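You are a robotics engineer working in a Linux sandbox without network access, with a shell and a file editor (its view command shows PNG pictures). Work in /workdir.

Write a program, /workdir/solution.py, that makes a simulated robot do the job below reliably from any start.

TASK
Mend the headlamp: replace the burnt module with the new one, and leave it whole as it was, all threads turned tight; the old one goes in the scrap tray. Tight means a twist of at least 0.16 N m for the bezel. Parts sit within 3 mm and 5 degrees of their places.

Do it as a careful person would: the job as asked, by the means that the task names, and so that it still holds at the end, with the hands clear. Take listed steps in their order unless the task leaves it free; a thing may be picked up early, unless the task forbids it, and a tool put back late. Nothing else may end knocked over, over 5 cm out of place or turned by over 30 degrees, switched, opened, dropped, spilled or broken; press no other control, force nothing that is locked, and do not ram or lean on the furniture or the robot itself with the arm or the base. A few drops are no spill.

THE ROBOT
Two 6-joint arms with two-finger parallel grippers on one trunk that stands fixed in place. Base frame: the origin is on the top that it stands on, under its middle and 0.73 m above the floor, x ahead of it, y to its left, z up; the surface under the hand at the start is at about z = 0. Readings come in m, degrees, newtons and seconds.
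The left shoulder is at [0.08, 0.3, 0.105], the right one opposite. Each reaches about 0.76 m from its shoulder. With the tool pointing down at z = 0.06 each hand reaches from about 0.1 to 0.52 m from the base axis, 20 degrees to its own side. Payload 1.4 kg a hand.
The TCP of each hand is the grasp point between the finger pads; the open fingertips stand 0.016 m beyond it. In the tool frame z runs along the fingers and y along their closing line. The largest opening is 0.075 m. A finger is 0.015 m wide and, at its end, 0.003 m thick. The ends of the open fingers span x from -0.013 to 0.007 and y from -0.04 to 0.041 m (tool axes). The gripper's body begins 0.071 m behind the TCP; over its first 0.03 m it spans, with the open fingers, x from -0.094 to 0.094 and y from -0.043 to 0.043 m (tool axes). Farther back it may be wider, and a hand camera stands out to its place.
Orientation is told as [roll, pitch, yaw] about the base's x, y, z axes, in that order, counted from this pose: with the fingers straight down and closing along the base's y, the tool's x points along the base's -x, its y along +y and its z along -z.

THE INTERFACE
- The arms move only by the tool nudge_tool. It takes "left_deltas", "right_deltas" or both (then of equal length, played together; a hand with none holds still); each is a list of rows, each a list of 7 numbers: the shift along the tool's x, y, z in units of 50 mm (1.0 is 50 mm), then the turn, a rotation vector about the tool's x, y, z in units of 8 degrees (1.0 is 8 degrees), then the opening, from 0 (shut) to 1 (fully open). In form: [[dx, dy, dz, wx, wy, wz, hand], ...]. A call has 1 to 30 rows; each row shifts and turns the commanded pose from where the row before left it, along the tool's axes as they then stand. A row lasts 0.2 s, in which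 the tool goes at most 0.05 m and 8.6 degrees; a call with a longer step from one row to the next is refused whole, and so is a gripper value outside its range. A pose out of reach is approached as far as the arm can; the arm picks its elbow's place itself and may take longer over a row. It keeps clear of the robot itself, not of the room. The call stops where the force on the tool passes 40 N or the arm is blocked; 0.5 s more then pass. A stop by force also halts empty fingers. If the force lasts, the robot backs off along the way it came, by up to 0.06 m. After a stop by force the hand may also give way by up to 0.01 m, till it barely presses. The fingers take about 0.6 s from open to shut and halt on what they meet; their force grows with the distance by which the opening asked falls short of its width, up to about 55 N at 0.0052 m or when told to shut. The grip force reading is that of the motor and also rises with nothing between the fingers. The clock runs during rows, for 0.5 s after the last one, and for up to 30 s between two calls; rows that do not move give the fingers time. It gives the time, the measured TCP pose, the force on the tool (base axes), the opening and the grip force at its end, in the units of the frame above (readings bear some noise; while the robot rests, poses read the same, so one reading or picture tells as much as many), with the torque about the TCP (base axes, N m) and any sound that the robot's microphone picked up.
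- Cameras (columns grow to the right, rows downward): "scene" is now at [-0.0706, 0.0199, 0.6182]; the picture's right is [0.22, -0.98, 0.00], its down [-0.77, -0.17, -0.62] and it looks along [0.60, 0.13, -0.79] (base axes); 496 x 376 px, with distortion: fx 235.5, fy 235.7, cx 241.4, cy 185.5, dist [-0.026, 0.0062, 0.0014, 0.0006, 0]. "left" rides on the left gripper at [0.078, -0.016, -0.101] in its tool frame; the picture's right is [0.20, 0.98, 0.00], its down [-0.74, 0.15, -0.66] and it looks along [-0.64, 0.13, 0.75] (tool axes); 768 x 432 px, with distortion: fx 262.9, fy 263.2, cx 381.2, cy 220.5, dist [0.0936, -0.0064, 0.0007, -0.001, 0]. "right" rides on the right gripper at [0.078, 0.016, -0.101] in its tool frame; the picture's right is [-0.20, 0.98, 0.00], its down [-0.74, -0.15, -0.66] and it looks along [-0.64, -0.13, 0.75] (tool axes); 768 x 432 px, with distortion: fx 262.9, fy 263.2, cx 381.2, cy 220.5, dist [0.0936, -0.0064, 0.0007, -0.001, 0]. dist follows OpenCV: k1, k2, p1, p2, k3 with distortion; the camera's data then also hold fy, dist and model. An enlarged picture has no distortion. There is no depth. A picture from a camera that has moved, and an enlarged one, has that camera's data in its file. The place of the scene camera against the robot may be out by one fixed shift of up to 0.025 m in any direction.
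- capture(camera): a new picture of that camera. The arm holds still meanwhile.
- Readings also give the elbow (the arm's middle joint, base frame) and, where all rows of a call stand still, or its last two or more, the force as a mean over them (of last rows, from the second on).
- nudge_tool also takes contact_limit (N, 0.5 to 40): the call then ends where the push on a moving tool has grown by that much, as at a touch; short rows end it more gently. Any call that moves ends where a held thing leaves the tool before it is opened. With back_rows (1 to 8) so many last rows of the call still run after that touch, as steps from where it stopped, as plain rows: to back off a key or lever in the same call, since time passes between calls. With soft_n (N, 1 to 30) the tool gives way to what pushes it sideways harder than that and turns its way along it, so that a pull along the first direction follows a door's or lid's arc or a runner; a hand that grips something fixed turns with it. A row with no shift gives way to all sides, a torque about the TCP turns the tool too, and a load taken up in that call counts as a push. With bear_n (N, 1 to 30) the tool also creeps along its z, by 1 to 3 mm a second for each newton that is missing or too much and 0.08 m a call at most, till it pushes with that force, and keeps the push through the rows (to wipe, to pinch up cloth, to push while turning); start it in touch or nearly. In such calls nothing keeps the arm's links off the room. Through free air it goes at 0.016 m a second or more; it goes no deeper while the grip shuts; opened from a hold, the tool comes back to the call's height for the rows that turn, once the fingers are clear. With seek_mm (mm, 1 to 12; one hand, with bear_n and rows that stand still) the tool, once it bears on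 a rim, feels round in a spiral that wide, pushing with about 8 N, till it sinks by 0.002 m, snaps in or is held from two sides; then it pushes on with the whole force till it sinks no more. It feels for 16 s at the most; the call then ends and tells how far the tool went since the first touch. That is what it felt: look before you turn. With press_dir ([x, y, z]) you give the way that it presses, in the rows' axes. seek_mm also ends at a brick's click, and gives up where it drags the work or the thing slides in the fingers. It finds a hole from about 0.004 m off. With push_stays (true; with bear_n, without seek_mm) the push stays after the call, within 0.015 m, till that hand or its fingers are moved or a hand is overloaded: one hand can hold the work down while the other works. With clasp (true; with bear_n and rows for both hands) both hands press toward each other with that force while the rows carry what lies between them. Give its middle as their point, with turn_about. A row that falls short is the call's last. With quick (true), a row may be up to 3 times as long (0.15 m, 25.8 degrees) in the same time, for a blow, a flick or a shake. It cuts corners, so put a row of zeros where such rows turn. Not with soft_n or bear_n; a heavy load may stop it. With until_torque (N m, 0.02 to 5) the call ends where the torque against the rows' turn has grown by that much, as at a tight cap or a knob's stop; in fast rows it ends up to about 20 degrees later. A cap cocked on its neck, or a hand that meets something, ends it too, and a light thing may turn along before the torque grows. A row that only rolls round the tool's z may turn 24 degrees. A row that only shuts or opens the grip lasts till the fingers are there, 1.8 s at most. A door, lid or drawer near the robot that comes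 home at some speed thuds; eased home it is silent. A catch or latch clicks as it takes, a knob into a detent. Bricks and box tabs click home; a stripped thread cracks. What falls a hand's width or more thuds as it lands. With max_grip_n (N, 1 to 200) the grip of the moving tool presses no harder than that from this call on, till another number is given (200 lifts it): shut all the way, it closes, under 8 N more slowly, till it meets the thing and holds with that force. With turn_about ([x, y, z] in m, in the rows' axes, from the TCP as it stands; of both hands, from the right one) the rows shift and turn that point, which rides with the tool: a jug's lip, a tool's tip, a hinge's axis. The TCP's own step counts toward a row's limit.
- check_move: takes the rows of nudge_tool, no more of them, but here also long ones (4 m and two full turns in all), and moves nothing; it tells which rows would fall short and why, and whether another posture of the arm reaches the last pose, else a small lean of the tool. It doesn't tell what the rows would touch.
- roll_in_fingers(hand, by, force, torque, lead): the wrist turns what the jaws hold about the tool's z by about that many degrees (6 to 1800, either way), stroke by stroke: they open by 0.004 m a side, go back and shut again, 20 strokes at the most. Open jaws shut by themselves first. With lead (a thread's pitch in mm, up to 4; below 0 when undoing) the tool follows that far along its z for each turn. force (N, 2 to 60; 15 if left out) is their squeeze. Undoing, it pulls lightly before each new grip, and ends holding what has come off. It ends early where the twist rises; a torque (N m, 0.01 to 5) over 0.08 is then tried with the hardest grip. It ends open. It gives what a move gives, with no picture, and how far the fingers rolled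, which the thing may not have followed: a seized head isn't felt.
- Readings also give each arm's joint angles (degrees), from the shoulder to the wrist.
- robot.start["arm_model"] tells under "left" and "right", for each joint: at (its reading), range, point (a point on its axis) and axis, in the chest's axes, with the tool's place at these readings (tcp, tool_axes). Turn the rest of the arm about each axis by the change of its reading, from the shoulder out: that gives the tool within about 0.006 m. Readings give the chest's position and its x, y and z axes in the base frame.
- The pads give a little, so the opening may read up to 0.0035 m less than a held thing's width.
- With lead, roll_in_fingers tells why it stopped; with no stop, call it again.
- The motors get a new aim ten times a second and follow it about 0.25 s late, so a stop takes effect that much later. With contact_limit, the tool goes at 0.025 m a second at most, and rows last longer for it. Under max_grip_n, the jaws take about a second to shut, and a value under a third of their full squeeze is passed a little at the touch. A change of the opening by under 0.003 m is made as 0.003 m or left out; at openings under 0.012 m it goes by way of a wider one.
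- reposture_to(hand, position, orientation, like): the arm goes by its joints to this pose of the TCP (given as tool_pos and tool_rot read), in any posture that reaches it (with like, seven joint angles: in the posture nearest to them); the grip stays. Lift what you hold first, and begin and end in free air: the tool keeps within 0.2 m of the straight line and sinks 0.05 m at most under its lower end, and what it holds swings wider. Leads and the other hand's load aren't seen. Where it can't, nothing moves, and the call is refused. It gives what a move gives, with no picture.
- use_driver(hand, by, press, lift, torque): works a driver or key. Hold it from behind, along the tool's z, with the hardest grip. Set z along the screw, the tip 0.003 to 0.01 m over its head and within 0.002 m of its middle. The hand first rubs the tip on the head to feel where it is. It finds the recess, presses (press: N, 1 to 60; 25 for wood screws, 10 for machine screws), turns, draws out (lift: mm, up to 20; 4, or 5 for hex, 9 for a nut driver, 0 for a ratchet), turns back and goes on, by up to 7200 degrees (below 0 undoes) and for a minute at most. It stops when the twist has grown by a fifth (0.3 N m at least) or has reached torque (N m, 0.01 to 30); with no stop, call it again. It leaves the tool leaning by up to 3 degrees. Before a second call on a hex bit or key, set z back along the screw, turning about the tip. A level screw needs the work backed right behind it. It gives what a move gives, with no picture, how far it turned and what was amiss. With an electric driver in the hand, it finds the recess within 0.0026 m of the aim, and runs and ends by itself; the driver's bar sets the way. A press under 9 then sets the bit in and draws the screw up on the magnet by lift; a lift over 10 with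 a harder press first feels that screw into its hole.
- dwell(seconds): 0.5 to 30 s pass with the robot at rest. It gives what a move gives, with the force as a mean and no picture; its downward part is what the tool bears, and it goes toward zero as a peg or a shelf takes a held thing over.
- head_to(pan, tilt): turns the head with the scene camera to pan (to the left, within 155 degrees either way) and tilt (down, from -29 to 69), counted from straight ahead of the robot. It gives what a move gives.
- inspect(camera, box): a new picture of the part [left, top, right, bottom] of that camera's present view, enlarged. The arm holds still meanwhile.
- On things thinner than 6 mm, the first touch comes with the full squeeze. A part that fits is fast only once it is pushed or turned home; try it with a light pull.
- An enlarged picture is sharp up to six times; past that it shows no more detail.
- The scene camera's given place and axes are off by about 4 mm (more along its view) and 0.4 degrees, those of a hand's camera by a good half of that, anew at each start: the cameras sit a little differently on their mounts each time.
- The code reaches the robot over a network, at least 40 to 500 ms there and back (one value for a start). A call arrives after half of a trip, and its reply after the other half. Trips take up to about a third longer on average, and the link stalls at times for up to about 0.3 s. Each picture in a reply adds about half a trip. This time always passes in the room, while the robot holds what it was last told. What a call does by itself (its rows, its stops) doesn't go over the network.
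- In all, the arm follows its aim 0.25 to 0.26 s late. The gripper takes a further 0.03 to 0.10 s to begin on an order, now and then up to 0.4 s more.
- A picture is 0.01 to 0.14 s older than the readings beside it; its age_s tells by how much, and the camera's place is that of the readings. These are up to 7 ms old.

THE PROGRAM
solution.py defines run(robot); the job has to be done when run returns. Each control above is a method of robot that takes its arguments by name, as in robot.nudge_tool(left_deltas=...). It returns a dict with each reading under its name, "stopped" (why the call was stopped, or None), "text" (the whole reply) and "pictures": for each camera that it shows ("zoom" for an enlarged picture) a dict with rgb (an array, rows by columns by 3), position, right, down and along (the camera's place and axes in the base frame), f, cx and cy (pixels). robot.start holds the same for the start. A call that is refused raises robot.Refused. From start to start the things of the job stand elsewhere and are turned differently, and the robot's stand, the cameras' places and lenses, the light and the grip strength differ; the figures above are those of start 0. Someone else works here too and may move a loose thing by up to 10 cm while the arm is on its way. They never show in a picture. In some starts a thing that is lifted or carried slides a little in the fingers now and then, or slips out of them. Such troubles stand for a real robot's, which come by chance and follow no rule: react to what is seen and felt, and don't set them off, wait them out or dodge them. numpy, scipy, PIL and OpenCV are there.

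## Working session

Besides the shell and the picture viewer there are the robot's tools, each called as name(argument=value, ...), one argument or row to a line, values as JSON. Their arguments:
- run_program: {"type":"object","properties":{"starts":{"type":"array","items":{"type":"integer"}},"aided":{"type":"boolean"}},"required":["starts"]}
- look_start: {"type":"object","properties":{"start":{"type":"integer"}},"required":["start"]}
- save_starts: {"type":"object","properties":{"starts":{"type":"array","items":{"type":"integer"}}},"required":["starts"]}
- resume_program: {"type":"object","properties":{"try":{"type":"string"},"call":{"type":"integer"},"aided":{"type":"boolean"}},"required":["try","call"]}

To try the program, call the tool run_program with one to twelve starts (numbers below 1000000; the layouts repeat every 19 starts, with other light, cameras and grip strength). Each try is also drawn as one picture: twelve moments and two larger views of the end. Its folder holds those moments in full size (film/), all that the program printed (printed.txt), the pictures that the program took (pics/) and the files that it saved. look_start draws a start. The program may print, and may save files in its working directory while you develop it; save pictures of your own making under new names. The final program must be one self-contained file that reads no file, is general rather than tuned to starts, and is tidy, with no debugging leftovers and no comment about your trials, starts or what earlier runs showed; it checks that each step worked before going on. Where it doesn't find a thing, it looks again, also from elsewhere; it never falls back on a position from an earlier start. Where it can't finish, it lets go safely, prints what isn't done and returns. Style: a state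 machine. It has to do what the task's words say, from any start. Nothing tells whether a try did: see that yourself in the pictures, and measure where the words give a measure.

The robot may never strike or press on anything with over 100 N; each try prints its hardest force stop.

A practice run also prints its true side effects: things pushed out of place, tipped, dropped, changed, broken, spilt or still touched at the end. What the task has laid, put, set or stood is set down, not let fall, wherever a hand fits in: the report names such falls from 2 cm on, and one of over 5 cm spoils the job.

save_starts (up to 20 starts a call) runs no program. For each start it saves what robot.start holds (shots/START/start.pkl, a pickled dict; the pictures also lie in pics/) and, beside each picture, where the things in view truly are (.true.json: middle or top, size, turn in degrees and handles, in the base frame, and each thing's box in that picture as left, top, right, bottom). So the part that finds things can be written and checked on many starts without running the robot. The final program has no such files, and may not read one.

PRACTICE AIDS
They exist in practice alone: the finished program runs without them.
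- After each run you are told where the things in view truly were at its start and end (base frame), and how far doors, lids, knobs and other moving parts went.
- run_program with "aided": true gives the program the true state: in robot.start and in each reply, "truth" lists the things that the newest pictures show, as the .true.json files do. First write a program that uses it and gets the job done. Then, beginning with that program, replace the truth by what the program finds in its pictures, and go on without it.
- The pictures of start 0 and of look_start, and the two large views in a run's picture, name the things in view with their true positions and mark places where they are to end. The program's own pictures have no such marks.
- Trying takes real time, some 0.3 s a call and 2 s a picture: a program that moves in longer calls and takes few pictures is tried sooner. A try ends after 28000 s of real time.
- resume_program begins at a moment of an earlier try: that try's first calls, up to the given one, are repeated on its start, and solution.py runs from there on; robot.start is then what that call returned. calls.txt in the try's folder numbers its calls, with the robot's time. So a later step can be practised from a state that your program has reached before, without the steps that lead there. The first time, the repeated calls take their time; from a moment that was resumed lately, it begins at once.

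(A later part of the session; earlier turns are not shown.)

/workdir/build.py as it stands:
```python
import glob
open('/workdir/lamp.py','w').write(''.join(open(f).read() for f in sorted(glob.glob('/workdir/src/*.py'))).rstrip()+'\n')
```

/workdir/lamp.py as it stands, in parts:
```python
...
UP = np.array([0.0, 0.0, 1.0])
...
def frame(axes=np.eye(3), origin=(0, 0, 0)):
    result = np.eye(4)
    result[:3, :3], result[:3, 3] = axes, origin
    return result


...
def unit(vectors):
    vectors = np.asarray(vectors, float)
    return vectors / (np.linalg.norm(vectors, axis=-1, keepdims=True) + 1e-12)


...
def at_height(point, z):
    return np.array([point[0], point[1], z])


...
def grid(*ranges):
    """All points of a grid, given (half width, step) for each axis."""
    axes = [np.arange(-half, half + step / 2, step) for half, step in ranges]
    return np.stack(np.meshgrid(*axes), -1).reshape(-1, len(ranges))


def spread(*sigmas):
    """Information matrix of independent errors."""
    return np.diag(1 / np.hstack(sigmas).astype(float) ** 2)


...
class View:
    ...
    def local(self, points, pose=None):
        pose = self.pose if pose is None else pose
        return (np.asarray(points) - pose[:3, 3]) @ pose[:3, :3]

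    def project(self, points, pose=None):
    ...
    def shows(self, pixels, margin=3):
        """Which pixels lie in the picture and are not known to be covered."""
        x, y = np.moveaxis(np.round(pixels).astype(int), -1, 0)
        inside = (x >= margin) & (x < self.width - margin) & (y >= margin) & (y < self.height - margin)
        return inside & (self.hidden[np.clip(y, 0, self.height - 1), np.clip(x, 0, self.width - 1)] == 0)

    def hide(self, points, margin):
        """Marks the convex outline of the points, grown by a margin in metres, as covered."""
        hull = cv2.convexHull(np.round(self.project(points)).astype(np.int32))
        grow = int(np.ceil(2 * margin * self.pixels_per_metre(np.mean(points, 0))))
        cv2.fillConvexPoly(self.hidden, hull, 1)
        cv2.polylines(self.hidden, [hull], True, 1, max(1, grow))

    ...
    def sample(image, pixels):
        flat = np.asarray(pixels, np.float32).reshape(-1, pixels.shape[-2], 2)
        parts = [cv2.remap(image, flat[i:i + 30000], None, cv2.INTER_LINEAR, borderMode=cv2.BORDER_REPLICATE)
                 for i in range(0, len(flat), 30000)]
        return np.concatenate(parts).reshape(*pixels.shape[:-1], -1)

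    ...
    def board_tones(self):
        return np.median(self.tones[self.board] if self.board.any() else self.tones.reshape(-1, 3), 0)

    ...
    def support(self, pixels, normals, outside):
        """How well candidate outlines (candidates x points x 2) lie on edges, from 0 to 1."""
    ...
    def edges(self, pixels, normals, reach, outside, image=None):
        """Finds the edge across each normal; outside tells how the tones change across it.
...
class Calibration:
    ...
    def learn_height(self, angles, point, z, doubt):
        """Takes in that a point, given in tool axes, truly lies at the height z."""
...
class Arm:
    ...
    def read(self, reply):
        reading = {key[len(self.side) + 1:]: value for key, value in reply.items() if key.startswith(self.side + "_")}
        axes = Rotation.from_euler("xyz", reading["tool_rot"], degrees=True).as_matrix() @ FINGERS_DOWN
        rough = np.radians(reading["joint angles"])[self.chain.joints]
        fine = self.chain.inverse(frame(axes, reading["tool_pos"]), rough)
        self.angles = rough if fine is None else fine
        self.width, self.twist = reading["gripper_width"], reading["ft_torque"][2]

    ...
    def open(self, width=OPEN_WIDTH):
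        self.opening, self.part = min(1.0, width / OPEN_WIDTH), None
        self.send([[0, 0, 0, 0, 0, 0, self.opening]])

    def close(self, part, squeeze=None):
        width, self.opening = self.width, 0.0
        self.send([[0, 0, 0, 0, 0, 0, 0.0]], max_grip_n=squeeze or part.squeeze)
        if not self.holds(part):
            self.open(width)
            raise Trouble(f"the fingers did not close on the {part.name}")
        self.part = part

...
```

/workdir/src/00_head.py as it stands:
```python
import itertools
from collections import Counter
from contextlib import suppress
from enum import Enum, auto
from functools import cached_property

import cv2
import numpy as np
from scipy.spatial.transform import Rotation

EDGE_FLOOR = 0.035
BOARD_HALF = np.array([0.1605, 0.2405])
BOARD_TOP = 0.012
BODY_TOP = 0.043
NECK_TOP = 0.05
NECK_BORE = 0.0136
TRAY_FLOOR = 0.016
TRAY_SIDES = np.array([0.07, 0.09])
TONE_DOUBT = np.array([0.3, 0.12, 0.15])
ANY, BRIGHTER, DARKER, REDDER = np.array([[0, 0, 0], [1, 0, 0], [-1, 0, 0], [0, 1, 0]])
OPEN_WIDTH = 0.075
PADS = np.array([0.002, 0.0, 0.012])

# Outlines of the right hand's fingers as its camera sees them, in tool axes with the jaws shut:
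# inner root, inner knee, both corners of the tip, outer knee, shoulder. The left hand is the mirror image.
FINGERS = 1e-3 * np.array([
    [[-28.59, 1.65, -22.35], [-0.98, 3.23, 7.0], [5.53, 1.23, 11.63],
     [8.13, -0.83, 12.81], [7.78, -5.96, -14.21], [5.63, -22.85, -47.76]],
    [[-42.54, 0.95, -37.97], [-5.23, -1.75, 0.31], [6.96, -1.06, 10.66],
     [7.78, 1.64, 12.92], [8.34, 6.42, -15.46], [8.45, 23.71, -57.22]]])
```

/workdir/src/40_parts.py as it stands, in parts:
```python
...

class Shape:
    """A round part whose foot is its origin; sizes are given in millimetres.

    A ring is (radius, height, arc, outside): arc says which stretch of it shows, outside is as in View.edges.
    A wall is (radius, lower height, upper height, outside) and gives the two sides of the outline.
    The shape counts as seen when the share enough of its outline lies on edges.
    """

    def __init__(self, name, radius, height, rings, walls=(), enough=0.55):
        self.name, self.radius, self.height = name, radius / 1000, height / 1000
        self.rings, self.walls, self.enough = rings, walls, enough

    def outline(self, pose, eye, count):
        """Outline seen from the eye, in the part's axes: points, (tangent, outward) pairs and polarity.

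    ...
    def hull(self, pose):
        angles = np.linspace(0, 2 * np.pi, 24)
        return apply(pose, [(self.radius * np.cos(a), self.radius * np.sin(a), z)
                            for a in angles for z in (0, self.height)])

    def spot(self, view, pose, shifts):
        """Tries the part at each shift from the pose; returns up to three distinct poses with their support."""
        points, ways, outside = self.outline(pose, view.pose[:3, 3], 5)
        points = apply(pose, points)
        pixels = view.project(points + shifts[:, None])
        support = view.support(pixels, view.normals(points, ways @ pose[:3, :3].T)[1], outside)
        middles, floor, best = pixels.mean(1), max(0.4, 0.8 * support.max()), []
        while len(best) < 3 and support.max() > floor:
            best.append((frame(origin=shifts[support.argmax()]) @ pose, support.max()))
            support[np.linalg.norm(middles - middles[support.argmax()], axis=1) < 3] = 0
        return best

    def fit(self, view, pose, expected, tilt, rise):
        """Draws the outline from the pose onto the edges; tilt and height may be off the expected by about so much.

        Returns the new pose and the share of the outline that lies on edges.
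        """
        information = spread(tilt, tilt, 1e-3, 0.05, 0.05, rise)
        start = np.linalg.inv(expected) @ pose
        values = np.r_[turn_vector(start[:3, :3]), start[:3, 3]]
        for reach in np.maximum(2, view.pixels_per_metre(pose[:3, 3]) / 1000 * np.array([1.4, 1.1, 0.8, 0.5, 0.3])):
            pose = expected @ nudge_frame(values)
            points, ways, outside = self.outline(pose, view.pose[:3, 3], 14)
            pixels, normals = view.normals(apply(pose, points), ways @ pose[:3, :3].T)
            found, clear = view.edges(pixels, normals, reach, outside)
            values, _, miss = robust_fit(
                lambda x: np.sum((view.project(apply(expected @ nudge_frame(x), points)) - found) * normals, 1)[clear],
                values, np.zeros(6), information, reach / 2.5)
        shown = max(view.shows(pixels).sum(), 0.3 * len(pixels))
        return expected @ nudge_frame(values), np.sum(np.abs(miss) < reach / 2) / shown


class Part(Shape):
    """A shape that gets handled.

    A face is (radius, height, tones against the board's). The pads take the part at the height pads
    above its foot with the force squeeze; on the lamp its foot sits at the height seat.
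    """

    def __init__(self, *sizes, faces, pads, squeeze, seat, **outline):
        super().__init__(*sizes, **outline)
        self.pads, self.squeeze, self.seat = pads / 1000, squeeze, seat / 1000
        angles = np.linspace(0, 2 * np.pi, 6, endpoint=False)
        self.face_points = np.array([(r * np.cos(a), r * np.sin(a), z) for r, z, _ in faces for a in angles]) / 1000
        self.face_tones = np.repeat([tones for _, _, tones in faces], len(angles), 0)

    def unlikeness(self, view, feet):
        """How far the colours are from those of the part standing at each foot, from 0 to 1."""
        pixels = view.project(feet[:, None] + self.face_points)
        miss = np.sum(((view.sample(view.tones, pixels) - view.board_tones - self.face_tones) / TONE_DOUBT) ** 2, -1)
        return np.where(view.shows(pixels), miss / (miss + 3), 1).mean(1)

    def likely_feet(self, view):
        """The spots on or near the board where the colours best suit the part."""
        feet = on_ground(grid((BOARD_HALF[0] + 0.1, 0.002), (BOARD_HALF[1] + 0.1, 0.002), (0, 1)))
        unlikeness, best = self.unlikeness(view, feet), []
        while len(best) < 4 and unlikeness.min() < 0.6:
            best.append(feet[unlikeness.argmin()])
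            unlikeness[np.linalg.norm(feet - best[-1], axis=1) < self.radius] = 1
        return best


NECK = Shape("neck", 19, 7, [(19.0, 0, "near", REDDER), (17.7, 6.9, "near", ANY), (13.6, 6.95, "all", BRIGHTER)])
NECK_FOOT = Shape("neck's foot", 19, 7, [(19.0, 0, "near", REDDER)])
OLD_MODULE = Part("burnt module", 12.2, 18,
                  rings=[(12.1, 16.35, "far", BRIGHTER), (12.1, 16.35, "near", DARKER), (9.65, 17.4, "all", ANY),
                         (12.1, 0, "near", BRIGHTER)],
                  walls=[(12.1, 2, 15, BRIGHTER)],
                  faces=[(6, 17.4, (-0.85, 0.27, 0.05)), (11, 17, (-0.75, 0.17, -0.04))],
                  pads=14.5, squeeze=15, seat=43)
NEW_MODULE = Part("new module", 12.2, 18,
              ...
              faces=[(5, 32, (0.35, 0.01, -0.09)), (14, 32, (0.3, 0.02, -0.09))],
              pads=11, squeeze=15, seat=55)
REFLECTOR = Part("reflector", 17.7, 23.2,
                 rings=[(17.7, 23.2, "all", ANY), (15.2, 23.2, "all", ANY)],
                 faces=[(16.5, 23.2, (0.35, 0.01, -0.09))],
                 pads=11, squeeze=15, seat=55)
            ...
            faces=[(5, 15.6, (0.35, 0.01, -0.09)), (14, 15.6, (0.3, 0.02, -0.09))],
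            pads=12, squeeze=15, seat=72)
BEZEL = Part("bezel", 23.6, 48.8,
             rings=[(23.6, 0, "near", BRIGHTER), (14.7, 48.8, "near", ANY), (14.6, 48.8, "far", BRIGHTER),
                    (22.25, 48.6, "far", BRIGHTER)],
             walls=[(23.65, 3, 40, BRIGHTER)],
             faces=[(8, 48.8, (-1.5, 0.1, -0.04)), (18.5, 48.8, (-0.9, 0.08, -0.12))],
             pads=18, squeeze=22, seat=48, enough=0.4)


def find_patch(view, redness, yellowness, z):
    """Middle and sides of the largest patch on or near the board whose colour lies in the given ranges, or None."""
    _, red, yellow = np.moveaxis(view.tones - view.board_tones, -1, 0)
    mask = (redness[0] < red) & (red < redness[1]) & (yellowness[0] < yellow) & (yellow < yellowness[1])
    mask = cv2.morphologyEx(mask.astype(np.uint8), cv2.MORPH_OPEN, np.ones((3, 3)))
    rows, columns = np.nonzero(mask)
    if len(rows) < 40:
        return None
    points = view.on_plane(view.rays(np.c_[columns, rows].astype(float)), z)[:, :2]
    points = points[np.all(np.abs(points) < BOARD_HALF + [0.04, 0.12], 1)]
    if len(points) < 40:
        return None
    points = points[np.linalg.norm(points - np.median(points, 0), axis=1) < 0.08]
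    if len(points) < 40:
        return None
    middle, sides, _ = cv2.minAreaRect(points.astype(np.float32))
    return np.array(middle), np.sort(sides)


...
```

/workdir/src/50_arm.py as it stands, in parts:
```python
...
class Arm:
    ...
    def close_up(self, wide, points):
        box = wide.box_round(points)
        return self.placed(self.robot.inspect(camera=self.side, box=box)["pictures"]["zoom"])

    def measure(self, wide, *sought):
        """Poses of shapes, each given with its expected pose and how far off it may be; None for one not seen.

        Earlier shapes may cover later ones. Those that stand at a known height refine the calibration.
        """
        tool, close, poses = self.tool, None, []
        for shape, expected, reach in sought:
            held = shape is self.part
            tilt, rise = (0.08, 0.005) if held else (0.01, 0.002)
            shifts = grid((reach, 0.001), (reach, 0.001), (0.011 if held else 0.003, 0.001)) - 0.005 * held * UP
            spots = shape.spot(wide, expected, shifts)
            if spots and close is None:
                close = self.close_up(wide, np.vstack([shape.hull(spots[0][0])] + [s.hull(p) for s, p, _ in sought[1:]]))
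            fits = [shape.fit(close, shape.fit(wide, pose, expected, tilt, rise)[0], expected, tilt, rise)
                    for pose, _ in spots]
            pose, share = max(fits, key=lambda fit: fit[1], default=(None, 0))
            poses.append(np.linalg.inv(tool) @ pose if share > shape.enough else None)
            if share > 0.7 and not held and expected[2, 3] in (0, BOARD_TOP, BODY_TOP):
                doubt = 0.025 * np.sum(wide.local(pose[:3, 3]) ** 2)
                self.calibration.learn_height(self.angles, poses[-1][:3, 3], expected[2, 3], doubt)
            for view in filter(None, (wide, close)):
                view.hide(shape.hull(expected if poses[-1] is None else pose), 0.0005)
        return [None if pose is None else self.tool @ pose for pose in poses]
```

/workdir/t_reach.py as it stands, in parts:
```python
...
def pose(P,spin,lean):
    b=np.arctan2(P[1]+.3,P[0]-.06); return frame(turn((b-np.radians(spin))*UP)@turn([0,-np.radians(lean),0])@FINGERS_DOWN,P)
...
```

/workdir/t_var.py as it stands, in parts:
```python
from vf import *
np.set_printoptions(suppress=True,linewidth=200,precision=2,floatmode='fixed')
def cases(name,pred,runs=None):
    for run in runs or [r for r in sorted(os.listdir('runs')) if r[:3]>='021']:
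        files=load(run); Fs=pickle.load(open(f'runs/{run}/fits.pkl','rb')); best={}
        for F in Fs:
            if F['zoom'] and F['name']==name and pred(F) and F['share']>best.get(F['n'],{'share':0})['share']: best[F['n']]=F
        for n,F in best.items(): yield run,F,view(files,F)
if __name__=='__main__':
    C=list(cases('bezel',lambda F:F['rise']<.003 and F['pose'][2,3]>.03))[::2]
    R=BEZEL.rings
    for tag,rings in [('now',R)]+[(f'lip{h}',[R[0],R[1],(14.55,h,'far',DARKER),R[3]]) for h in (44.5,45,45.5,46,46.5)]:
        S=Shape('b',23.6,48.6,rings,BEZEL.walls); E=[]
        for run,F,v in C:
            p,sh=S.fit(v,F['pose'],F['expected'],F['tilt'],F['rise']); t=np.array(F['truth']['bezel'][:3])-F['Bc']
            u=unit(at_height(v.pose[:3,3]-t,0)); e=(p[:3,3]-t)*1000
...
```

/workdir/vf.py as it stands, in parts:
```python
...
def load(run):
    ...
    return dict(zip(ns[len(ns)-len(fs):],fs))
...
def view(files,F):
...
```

View /workdir/pics/m.png

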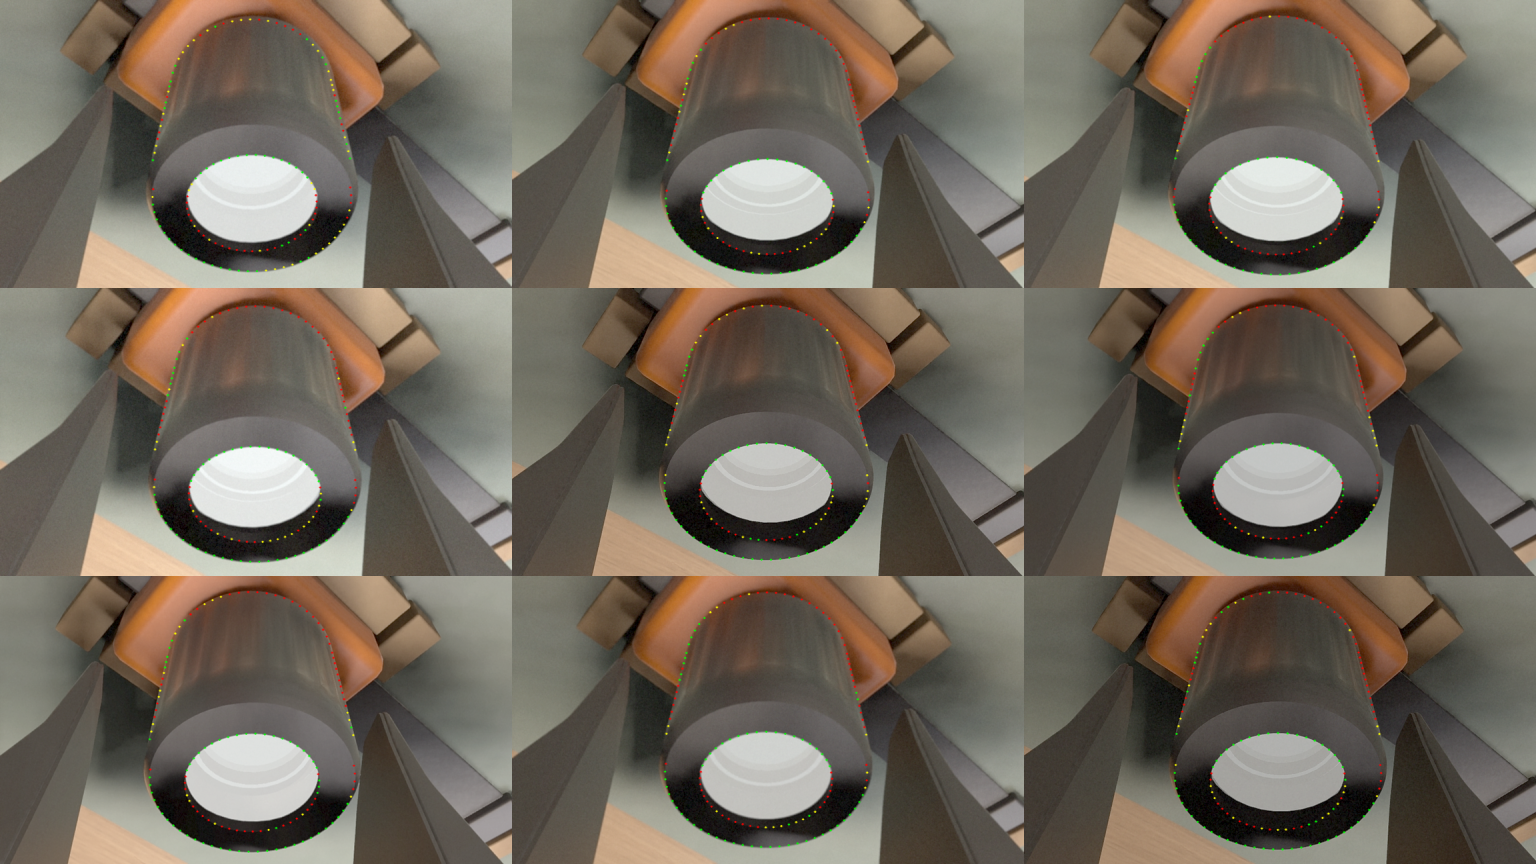

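```bash
cd /workdir && python3 - <<'P'
def sub(f,a,b,n=1):
    s=open(f).read(); assert s.count(a)>=1,(f,a); open(f,'w').write(s.replace(a,b) if n==0 else s.replace(a,b,n))
sub('src/00_head.py','from collections import Counter','from collections import Counter, namedtuple')
P='src/40_parts.py'
sub(P,'''class Shape:
''','''# How freely a thing may sit: its likely tilt and rise, and the lowest and highest it is sought at.
Play = namedtuple("Play", "tilt rise low high")
STANDING = Play(0.01, 0.002, -0.003, 0.003)
PERCHED = Play(0.08, 0.005, -0.003, 0.01)
HELD = Play(0.08, 0.005, -0.016, 0.006)


class Shape:
''')
sub(P,'''    def spot(self, view, pose, shifts):
        """Tries the part at each shift from the pose; returns up to three distinct poses with their support."""
''','''    def spot(self, view, pose, reach, play):
        """Tries the part all round the pose; returns up to three distinct poses with their support."""
        shifts = grid((reach, 0.001), (reach, 0.001), ((play.high - play.low) / 2, 0.001))
        shifts[:, 2] += (play.high + play.low) / 2
''')
sub(P,'''    def fit(self, view, pose, expected, tilt, rise):
        """Draws the outline from the pose onto the edges; tilt and height may be off the expected by about so much.

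        Returns the new pose and the share of the outline that lies on edges.
        """
        information = spread(tilt, tilt, 1e-3, 0.05, 0.05, rise)
''','''    def fit(self, view, pose, expected, play):
        """Draws the outline from the pose onto the edges; returns the new pose and the share that lies on them."""
        information = spread(play.tilt, play.tilt, 1e-3, 0.05, 0.05, play.rise)
''')
sub(P,'''np.sum(np.abs(miss) < reach / 2) / shown
''','''np.sum(np.abs(miss) < reach / 2) / shown

    def refine(self, wide, close, spots, expected, play):
        """The best fit in the close view, from spots in the wide one; of like fits, that nearest the expected."""
        def merit(fit):
            return fit[1] - 10 * np.linalg.norm(fit[0][:3, 3] - expected[:3, 3])

        best = max((self.fit(close, self.fit(wide, pose, expected, play)[0], expected, play) for pose, _ in spots),
                   key=merit, default=(None, 0))
        if spots and best[1] < 0.8:
            step = 0.0018 * unit(at_height(close.pose[:3, 3] - best[0][:3, 3], 0))
            best = max(best, *(self.fit(close, frame(origin=k * step) @ best[0], expected, play) for k in (-1, 1)),
                       key=merit)
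        return best
''')
sub(P,'''rings=[(12.1, 16.35, "far", BRIGHTER), (12.1, 16.35, "near", DARKER), (9.65, 17.4, "all", ANY),
                         (12.1, 0, "near", BRIGHTER)],
                  walls=[(12.1, 2, 15, BRIGHTER)],''','''rings=[(12.1, 16.35, "all", ANY), (9.65, 17.4, "all", ANY), (12.1, 0, "near", ANY)],
                  walls=[(12.1, 2, 15, ANY)],''')
sub(P,'''(15.2, 23.2, "all", ANY)],
                 faces=[(16.5, 23.2, (0.35, 0.01, -0.09))],''','''(15.15, 23.2, "all", ANY)],
                 faces=[(16.5, 23.2, (-0.35, 0.13, -0.04)), (11, 23.2, (-0.45, 0.09, -0.09))],''')
P
python3 build.py
cat > t_pipe.py <<'P'
from t_var import *
def pairs(name,runs,pred=lambda F:True):
    """(run, zoom record, wide view, zoom view) of each measurement of the shape"""
    for run in runs:
        if not os.path.exists(f'runs/{run}/fits.pkl'): continue
        files=load(run); Fs=[F for F in pickle.load(open(f'runs/{run}/fits.pkl','rb')) if F['name']==name]; best={}; wide={F['n']:F for F in Fs if not F['zoom']}
        for Fz in Fs:
            if Fz['zoom'] and Fz['share']>best.get(Fz['n'],{'share':-1})['share']: best[Fz['n']]=Fz
        for n,Fz in best.items():
            Fz['run']=run; m=max((k for k in wide if k<n),default=None)
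            if m and pred(Fz): yield run,Fz,view(files,wide[m]),view(files,Fz)
def RUNS(*p): return [r for r in sorted(os.listdir('runs')) if r[:3] in p]
def pipe(S,F,w,z,reach=.005):
    play=HELD if F['tilt']>.05 else STANDING; ex=F['expected']
    reach=max(reach,np.abs(F['pose'][:2,3]-ex[:2,3]).max()+.002)
    p,sh=S.refine(w,z,S.spot(w,ex,reach,play),ex,play)
    return (ex if p is None else p),sh
def truth_of(F,name): return np.array(F['truth'][name][:3])-F['Bc']
def report(V,C,name,seat):
    G={}
    for run,F,w,z in C:
        for tag,S in V.items():
            t=truth_of(F,name); p,sh=pipe(S,F,w,z)
            u=unit(at_height(z.pose[:3,3]-t,0)); e=(p[:3,3]-t)*1000; d=np.linalg.norm(z.pose[:3,3]-t)
            key=('held' if F['tilt']>.05 else 'free')+('-seat' if abs(t[2]-seat)<.004 else '')+('-far' if d>.17 else '')
            G.setdefault((key,tag),[]).append([e@u,e@np.cross(UP,u),e[2],np.degrees(p[:3,2]@u),sh])
    for k,E in sorted(G.items()): print(k[1],k[0].ljust(14),len(E),np.mean(E,0),np.std(E,0),'min',np.min(E,0)[-1].round(2))
P
cat > t_bz.py <<'P'
from t_pipe import *
import random; random.seed(0)
C=pairs('bezel',RUNS('022','024'),lambda F:not(F['run']=='024_start201' and F['n']>116) and random.random()<(.25 if F['share']<.55 else .13))
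def S(rings,o): return Shape('b',23.6,48.8,rings,[(23.65,3,40,o)])
foot=(23.6,0,'near',ANY); inn=(14.7,48.8,'near',ANY); inf=(14.6,48.8,'far',BRIGHTER); top=(22.25,48.6,'far',BRIGHTER)
V={'now':BEZEL,'any':S([foot,inn,inf,top],ANY),
   'any+near':S([foot,inn,inf,top,(22.25,48.6,'near',ANY)],ANY),
   'allany':S([foot,(14.65,48.8,'all',ANY),(22.25,48.6,'all',ANY)],ANY)}
report(V,C,'bezel',.046)
P
time python3 t_bz.py
```

```text
allany free           4 [-0.12 -0.79 -0.21 -0.12  0.84] [0.38 0.42 0.25 0.04 0.02] min 0.81
any free           4 [-0.15 -0.76 -0.32 -0.23  0.82] [0.40 0.41 0.24 0.10 0.02] min 0.8
any+near free           4 [-0.14 -0.77 -0.27 -0.15  0.84] [0.40 0.40 0.24 0.06 0.01] min 0.82
now free           4 [-0.19 -0.72 -0.35 -0.22  0.80] [0.40 0.48 0.28 0.09 0.03] min 0.75
allany free-far       6 [ 0.04 -0.18 -0.47 -0.08  0.83] [0.21 0.51 0.27 0.06 0.10] min 0.7
any free-far       6 [-0.11 -0.23 -1.00 -0.30  0.82] [0.23 0.46 0.59 0.07 0.07] min 0.72
any+near free-far       6 [-0.06 -0.23 -0.78 -0.13  0.82] [0.22 0.47 0.51 0.06 0.09] min 0.68
now free-far       6 [-0.21 -0.11 -1.22 -0.34  0.73] [0.27 0.52 0.72 0.09 0.11] min 0.59
allany free-seat      75 [-1.08 -0.14 -0.65 -0.04  0.91] [0.68 0.69 0.37 0.08 0.04] min 0.81
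any free-seat      75 [-1.07 -0.14 -0.60  0.04  0.80] [0.67 0.69 0.37 0.08 0.07] min 0.63
any+near free-seat      75 [-1.08 -0.14 -0.66 -0.06  0.82] [0.68 0.69 0.38 0.08 0.07] min 0.65
now free-seat      75 [-1.23 -0.12 -0.71  0.11  0.65] [0.82 0.75 0.47 0.19 0.11] min 0.42
allany free-seat-far  19 [-1.25 -0.26 -0.99 -0.03  0.91] [0.57 0.58 0.28 0.11 0.05] min 0.78
any free-seat-far  19 [-1.22 -0.25 -0.90  0.08  0.87] [0.56 0.58 0.27 0.14 0.08] min 0.7
any+near free-seat-far  19 [-1.24 -0.25 -0.99 -0.05  0.87] [0.56 0.58 0.27 0.11 0.07] min 0.72
now free-seat-far  19 [-1.35 -0.26 -1.00  0.14  0.75] [0.61 0.67 0.35 0.14 0.10] min 0.55
allany held           18 [-0.32 -0.40 -0.15 -0.15  0.91] [0.46 0.52 0.38 0.24 0.04] min 0.83
any held           18 [-0.31 -0.39 -0.13 -0.15  0.86] [0.47 0.53 0.37 0.22 0.05] min 0.76
any+near held           18 [-0.31 -0.39 -0.13 -0.18  0.87] [0.46 0.52 0.38 0.23 0.04] min 0.8
now held           18 [-0.55 -0.29 -0.29 -0.05  0.79] [0.80 0.68 0.67 0.28 0.10] min 0.5
allany held-seat      4 [-0.36 -0.45 -0.00  0.12  0.84] [0.41 0.35 0.39 0.32 0.04] min 0.79
any held-seat      4 [-0.36 -0.46  0.08  0.36  0.89] [0.40 0.36 0.39 0.25 0.04] min 0.83
any+near held-seat      4 [-0.35 -0.46  0.02  0.12  0.86] [0.40 0.35 0.39 0.32 0.03] min 0.82
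now held-seat      4 [-0.94 -0.37 -0.21  0.60  0.72] [0.16 0.35 0.61 0.14 0.02] min 0.7
real	1m14.265s
user	1m12.297s
sys	0m0.849s
```

```bash
cd /workdir && cp -r src src_v1 && python3 - <<'P'
def sub(f,a,b,n=1):
    s=open(f).read(); assert s.count(a)>=1,(f,a); open(f,'w').write(s.replace(a,b) if n==0 else s.replace(a,b,n))
def between(f,a,b,new):
    s=open(f).read(); i=s.index(a); j=s.index(b,i) if b else len(s); open(f,'w').write(s[:i]+new+s[j:])
P='src/40_parts.py'
sub(P,'''    The shape counts as seen when the share enough of its outline lies on edges.
''','')
sub(P,', enough=0.55','')
sub(P,'self.rings, self.walls, self.enough = rings, walls, enough','self.rings, self.walls = rings, walls')
sub(P,'''above its foot with the force squeeze; on the lamp its foot sits at the height seat.
    """

    def __init__(self, *sizes, faces, pads, squeeze, seat, **outline):
        super().__init__(*sizes, **outline)
        self.pads, self.squeeze, self.seat = pads / 1000, squeeze, seat / 1000
''','''above its foot with the force squeeze. In the whole lamp its foot is seat above that of its base.
    """

    def __init__(self, *sizes, faces, pads, squeeze, base, seat, **outline):
        super().__init__(*sizes, **outline)
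        self.pads, self.squeeze, self.base, self.seat = pads / 1000, squeeze, base, seat / 1000
''')
sub(P,'squeeze=15, seat=43','squeeze=15, base=NECK, seat=0',0)
sub(P,'squeeze=15, seat=55','squeeze=15, base=NECK, seat=12',0)
sub(P,'squeeze=15, seat=72','squeeze=15, base=REFLECTOR, seat=17',0)
between(P,'BEZEL = Part','def find_patch','''BEZEL = Part("bezel", 23.6, 48.8,
             rings=[(23.6, 0, "near", ANY), (14.65, 48.8, "all", ANY), (22.25, 48.6, "all", ANY)],
             walls=[(23.65, 3, 40, ANY)],
             faces=[(8, 48.8, (-1.5, 0.1, -0.04)), (18.5, 48.8, (-0.9, 0.08, -0.12))],
             pads=18, squeeze=22, base=NECK, seat=5)


''')
sub(P,'''OLD_MODULE = Part(''','''REFLECTOR_FOOT = Shape("reflector's foot", 17.7, 23, [(17.65, 0, "near", ANY)])
OLD_MODULE = Part(''')
open(P,'a').write('''def stays_behind(lamp, before, after):
    """Whether the lamp's orange body kept its place in the world, not in the picture, while the hand rose."""
    points = lamp + grid((0.04, 0.001), (0.04, 0.001), (0, 1)) - 0.003 * UP
    points = points[before.shows(before.project(points)) & after.shows(after.project(points))]

    def orange(view, projector):
        return np.clip(view.sample(view.tones, projector.project(points))[:, 1] - before.board_tones[1], 0.35, 0.6)

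    first = orange(before, before)
    return np.abs(orange(after, after) - first).sum() < np.abs(orange(after, before) - first).sum()


''')
A='src/50_arm.py'
between(A,'    def measure(',None,'''    def measure(self, wide, *sought):
        """Poses of shapes, each given with its expected pose, how far aside it may be and its play; None if unseen.

        Earlier shapes may cover later ones. Those that stand at a known height refine the calibration.
        """
        tool, close, poses = self.tool, None, []
        for shape, expected, reach, play in sought:
            spots = shape.spot(wide, expected, reach, play)
            if spots and close is None:
                hulls = [other.hull(pose) for other, pose, *_ in sought[1:]]
                close = self.close_up(wide, np.vstack([shape.hull(spots[0][0]), *hulls]))
            pose, share = shape.refine(wide, close, spots, expected, play)
            poses.append(np.linalg.inv(tool) @ pose if share > 0.58 else None)
            if share > 0.75 and play is STANDING and expected[2, 3] in (0, BOARD_TOP, BODY_TOP):
                doubt = 0.025 * np.sum(wide.local(pose[:3, 3]) ** 2)
                self.calibration.learn_height(self.angles, poses[-1][:3, 3], expected[2, 3], doubt)
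            for view in filter(None, (wide, close)):
                view.hide(shape.hull(expected if poses[-1] is None else pose), 0.0005)
        return [None if pose is None else self.tool @ pose for pose in poses]


''')
P
python3 - <<'P'
import pickle,numpy as np,sys
sys.path.insert(0,'/workdir')
s=pickle.load(open('/workdir/shots/0/start.pkl','rb')); print(s['arm_model']['left']['range'])
P
grep -h "PLAN bezel" runs/02[24]_*/dbg.txt | awk '{print $5,$6,$7,$8}' | sort | uniq -c
```

```text
[[-148.0, 173.0], [-88.0, 118.0], [0.0, 0.0], [2.0, 175.0], [-88.0, 88.0], [2.0, 178.0], [-118.0, 118.0]]
      3 left lean 0 -60
      9 left lean 0 0
      7 left lean 10 0
      9 right lean 0 0
      2 right lean 0 30
      1 right lean 0 60
     13 right lean 10 0
```

```bash
cd /workdir && ls && wc -l src/*.py
```

```text
__pycache__
an1.py
bfit.py
build.py
bundle.py
col.py
dev.py
ds.py
ds6.pkl
fing.py
fing2.py
fing3.py
fing4.py
fingers.pkl
green.py
kin.py
lamp.py
looks.pkl
lst.py
mont.py
pics
replay1.py
runs
scene.pkl
sh.sh
shots
shw.py
solution.py
src
src_v1
start0
stub.py
t_arm.py
t_b.py
t_b2.py
t_bz.py
t_cal.py
t_col.py
t_face.py
t_nm.py
t_om.py
t_op.py
t_op2.py
t_part.py
t_pipe.py
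t_plan.py
t_reach.py
t_rep.py
t_rep2.py
t_rim.py
t_sh.py
t_slide.py
t_st.py
t_var.py
vf.py
x2.py
xlib.py
   32 src/00_head.py
  121 src/10_geometry.py
  165 src/20_view.py
  105 src/30_calib.py
  201 src/40_parts.py
  195 src/50_arm.py
  469 src/60_job.py
 1288 total
```

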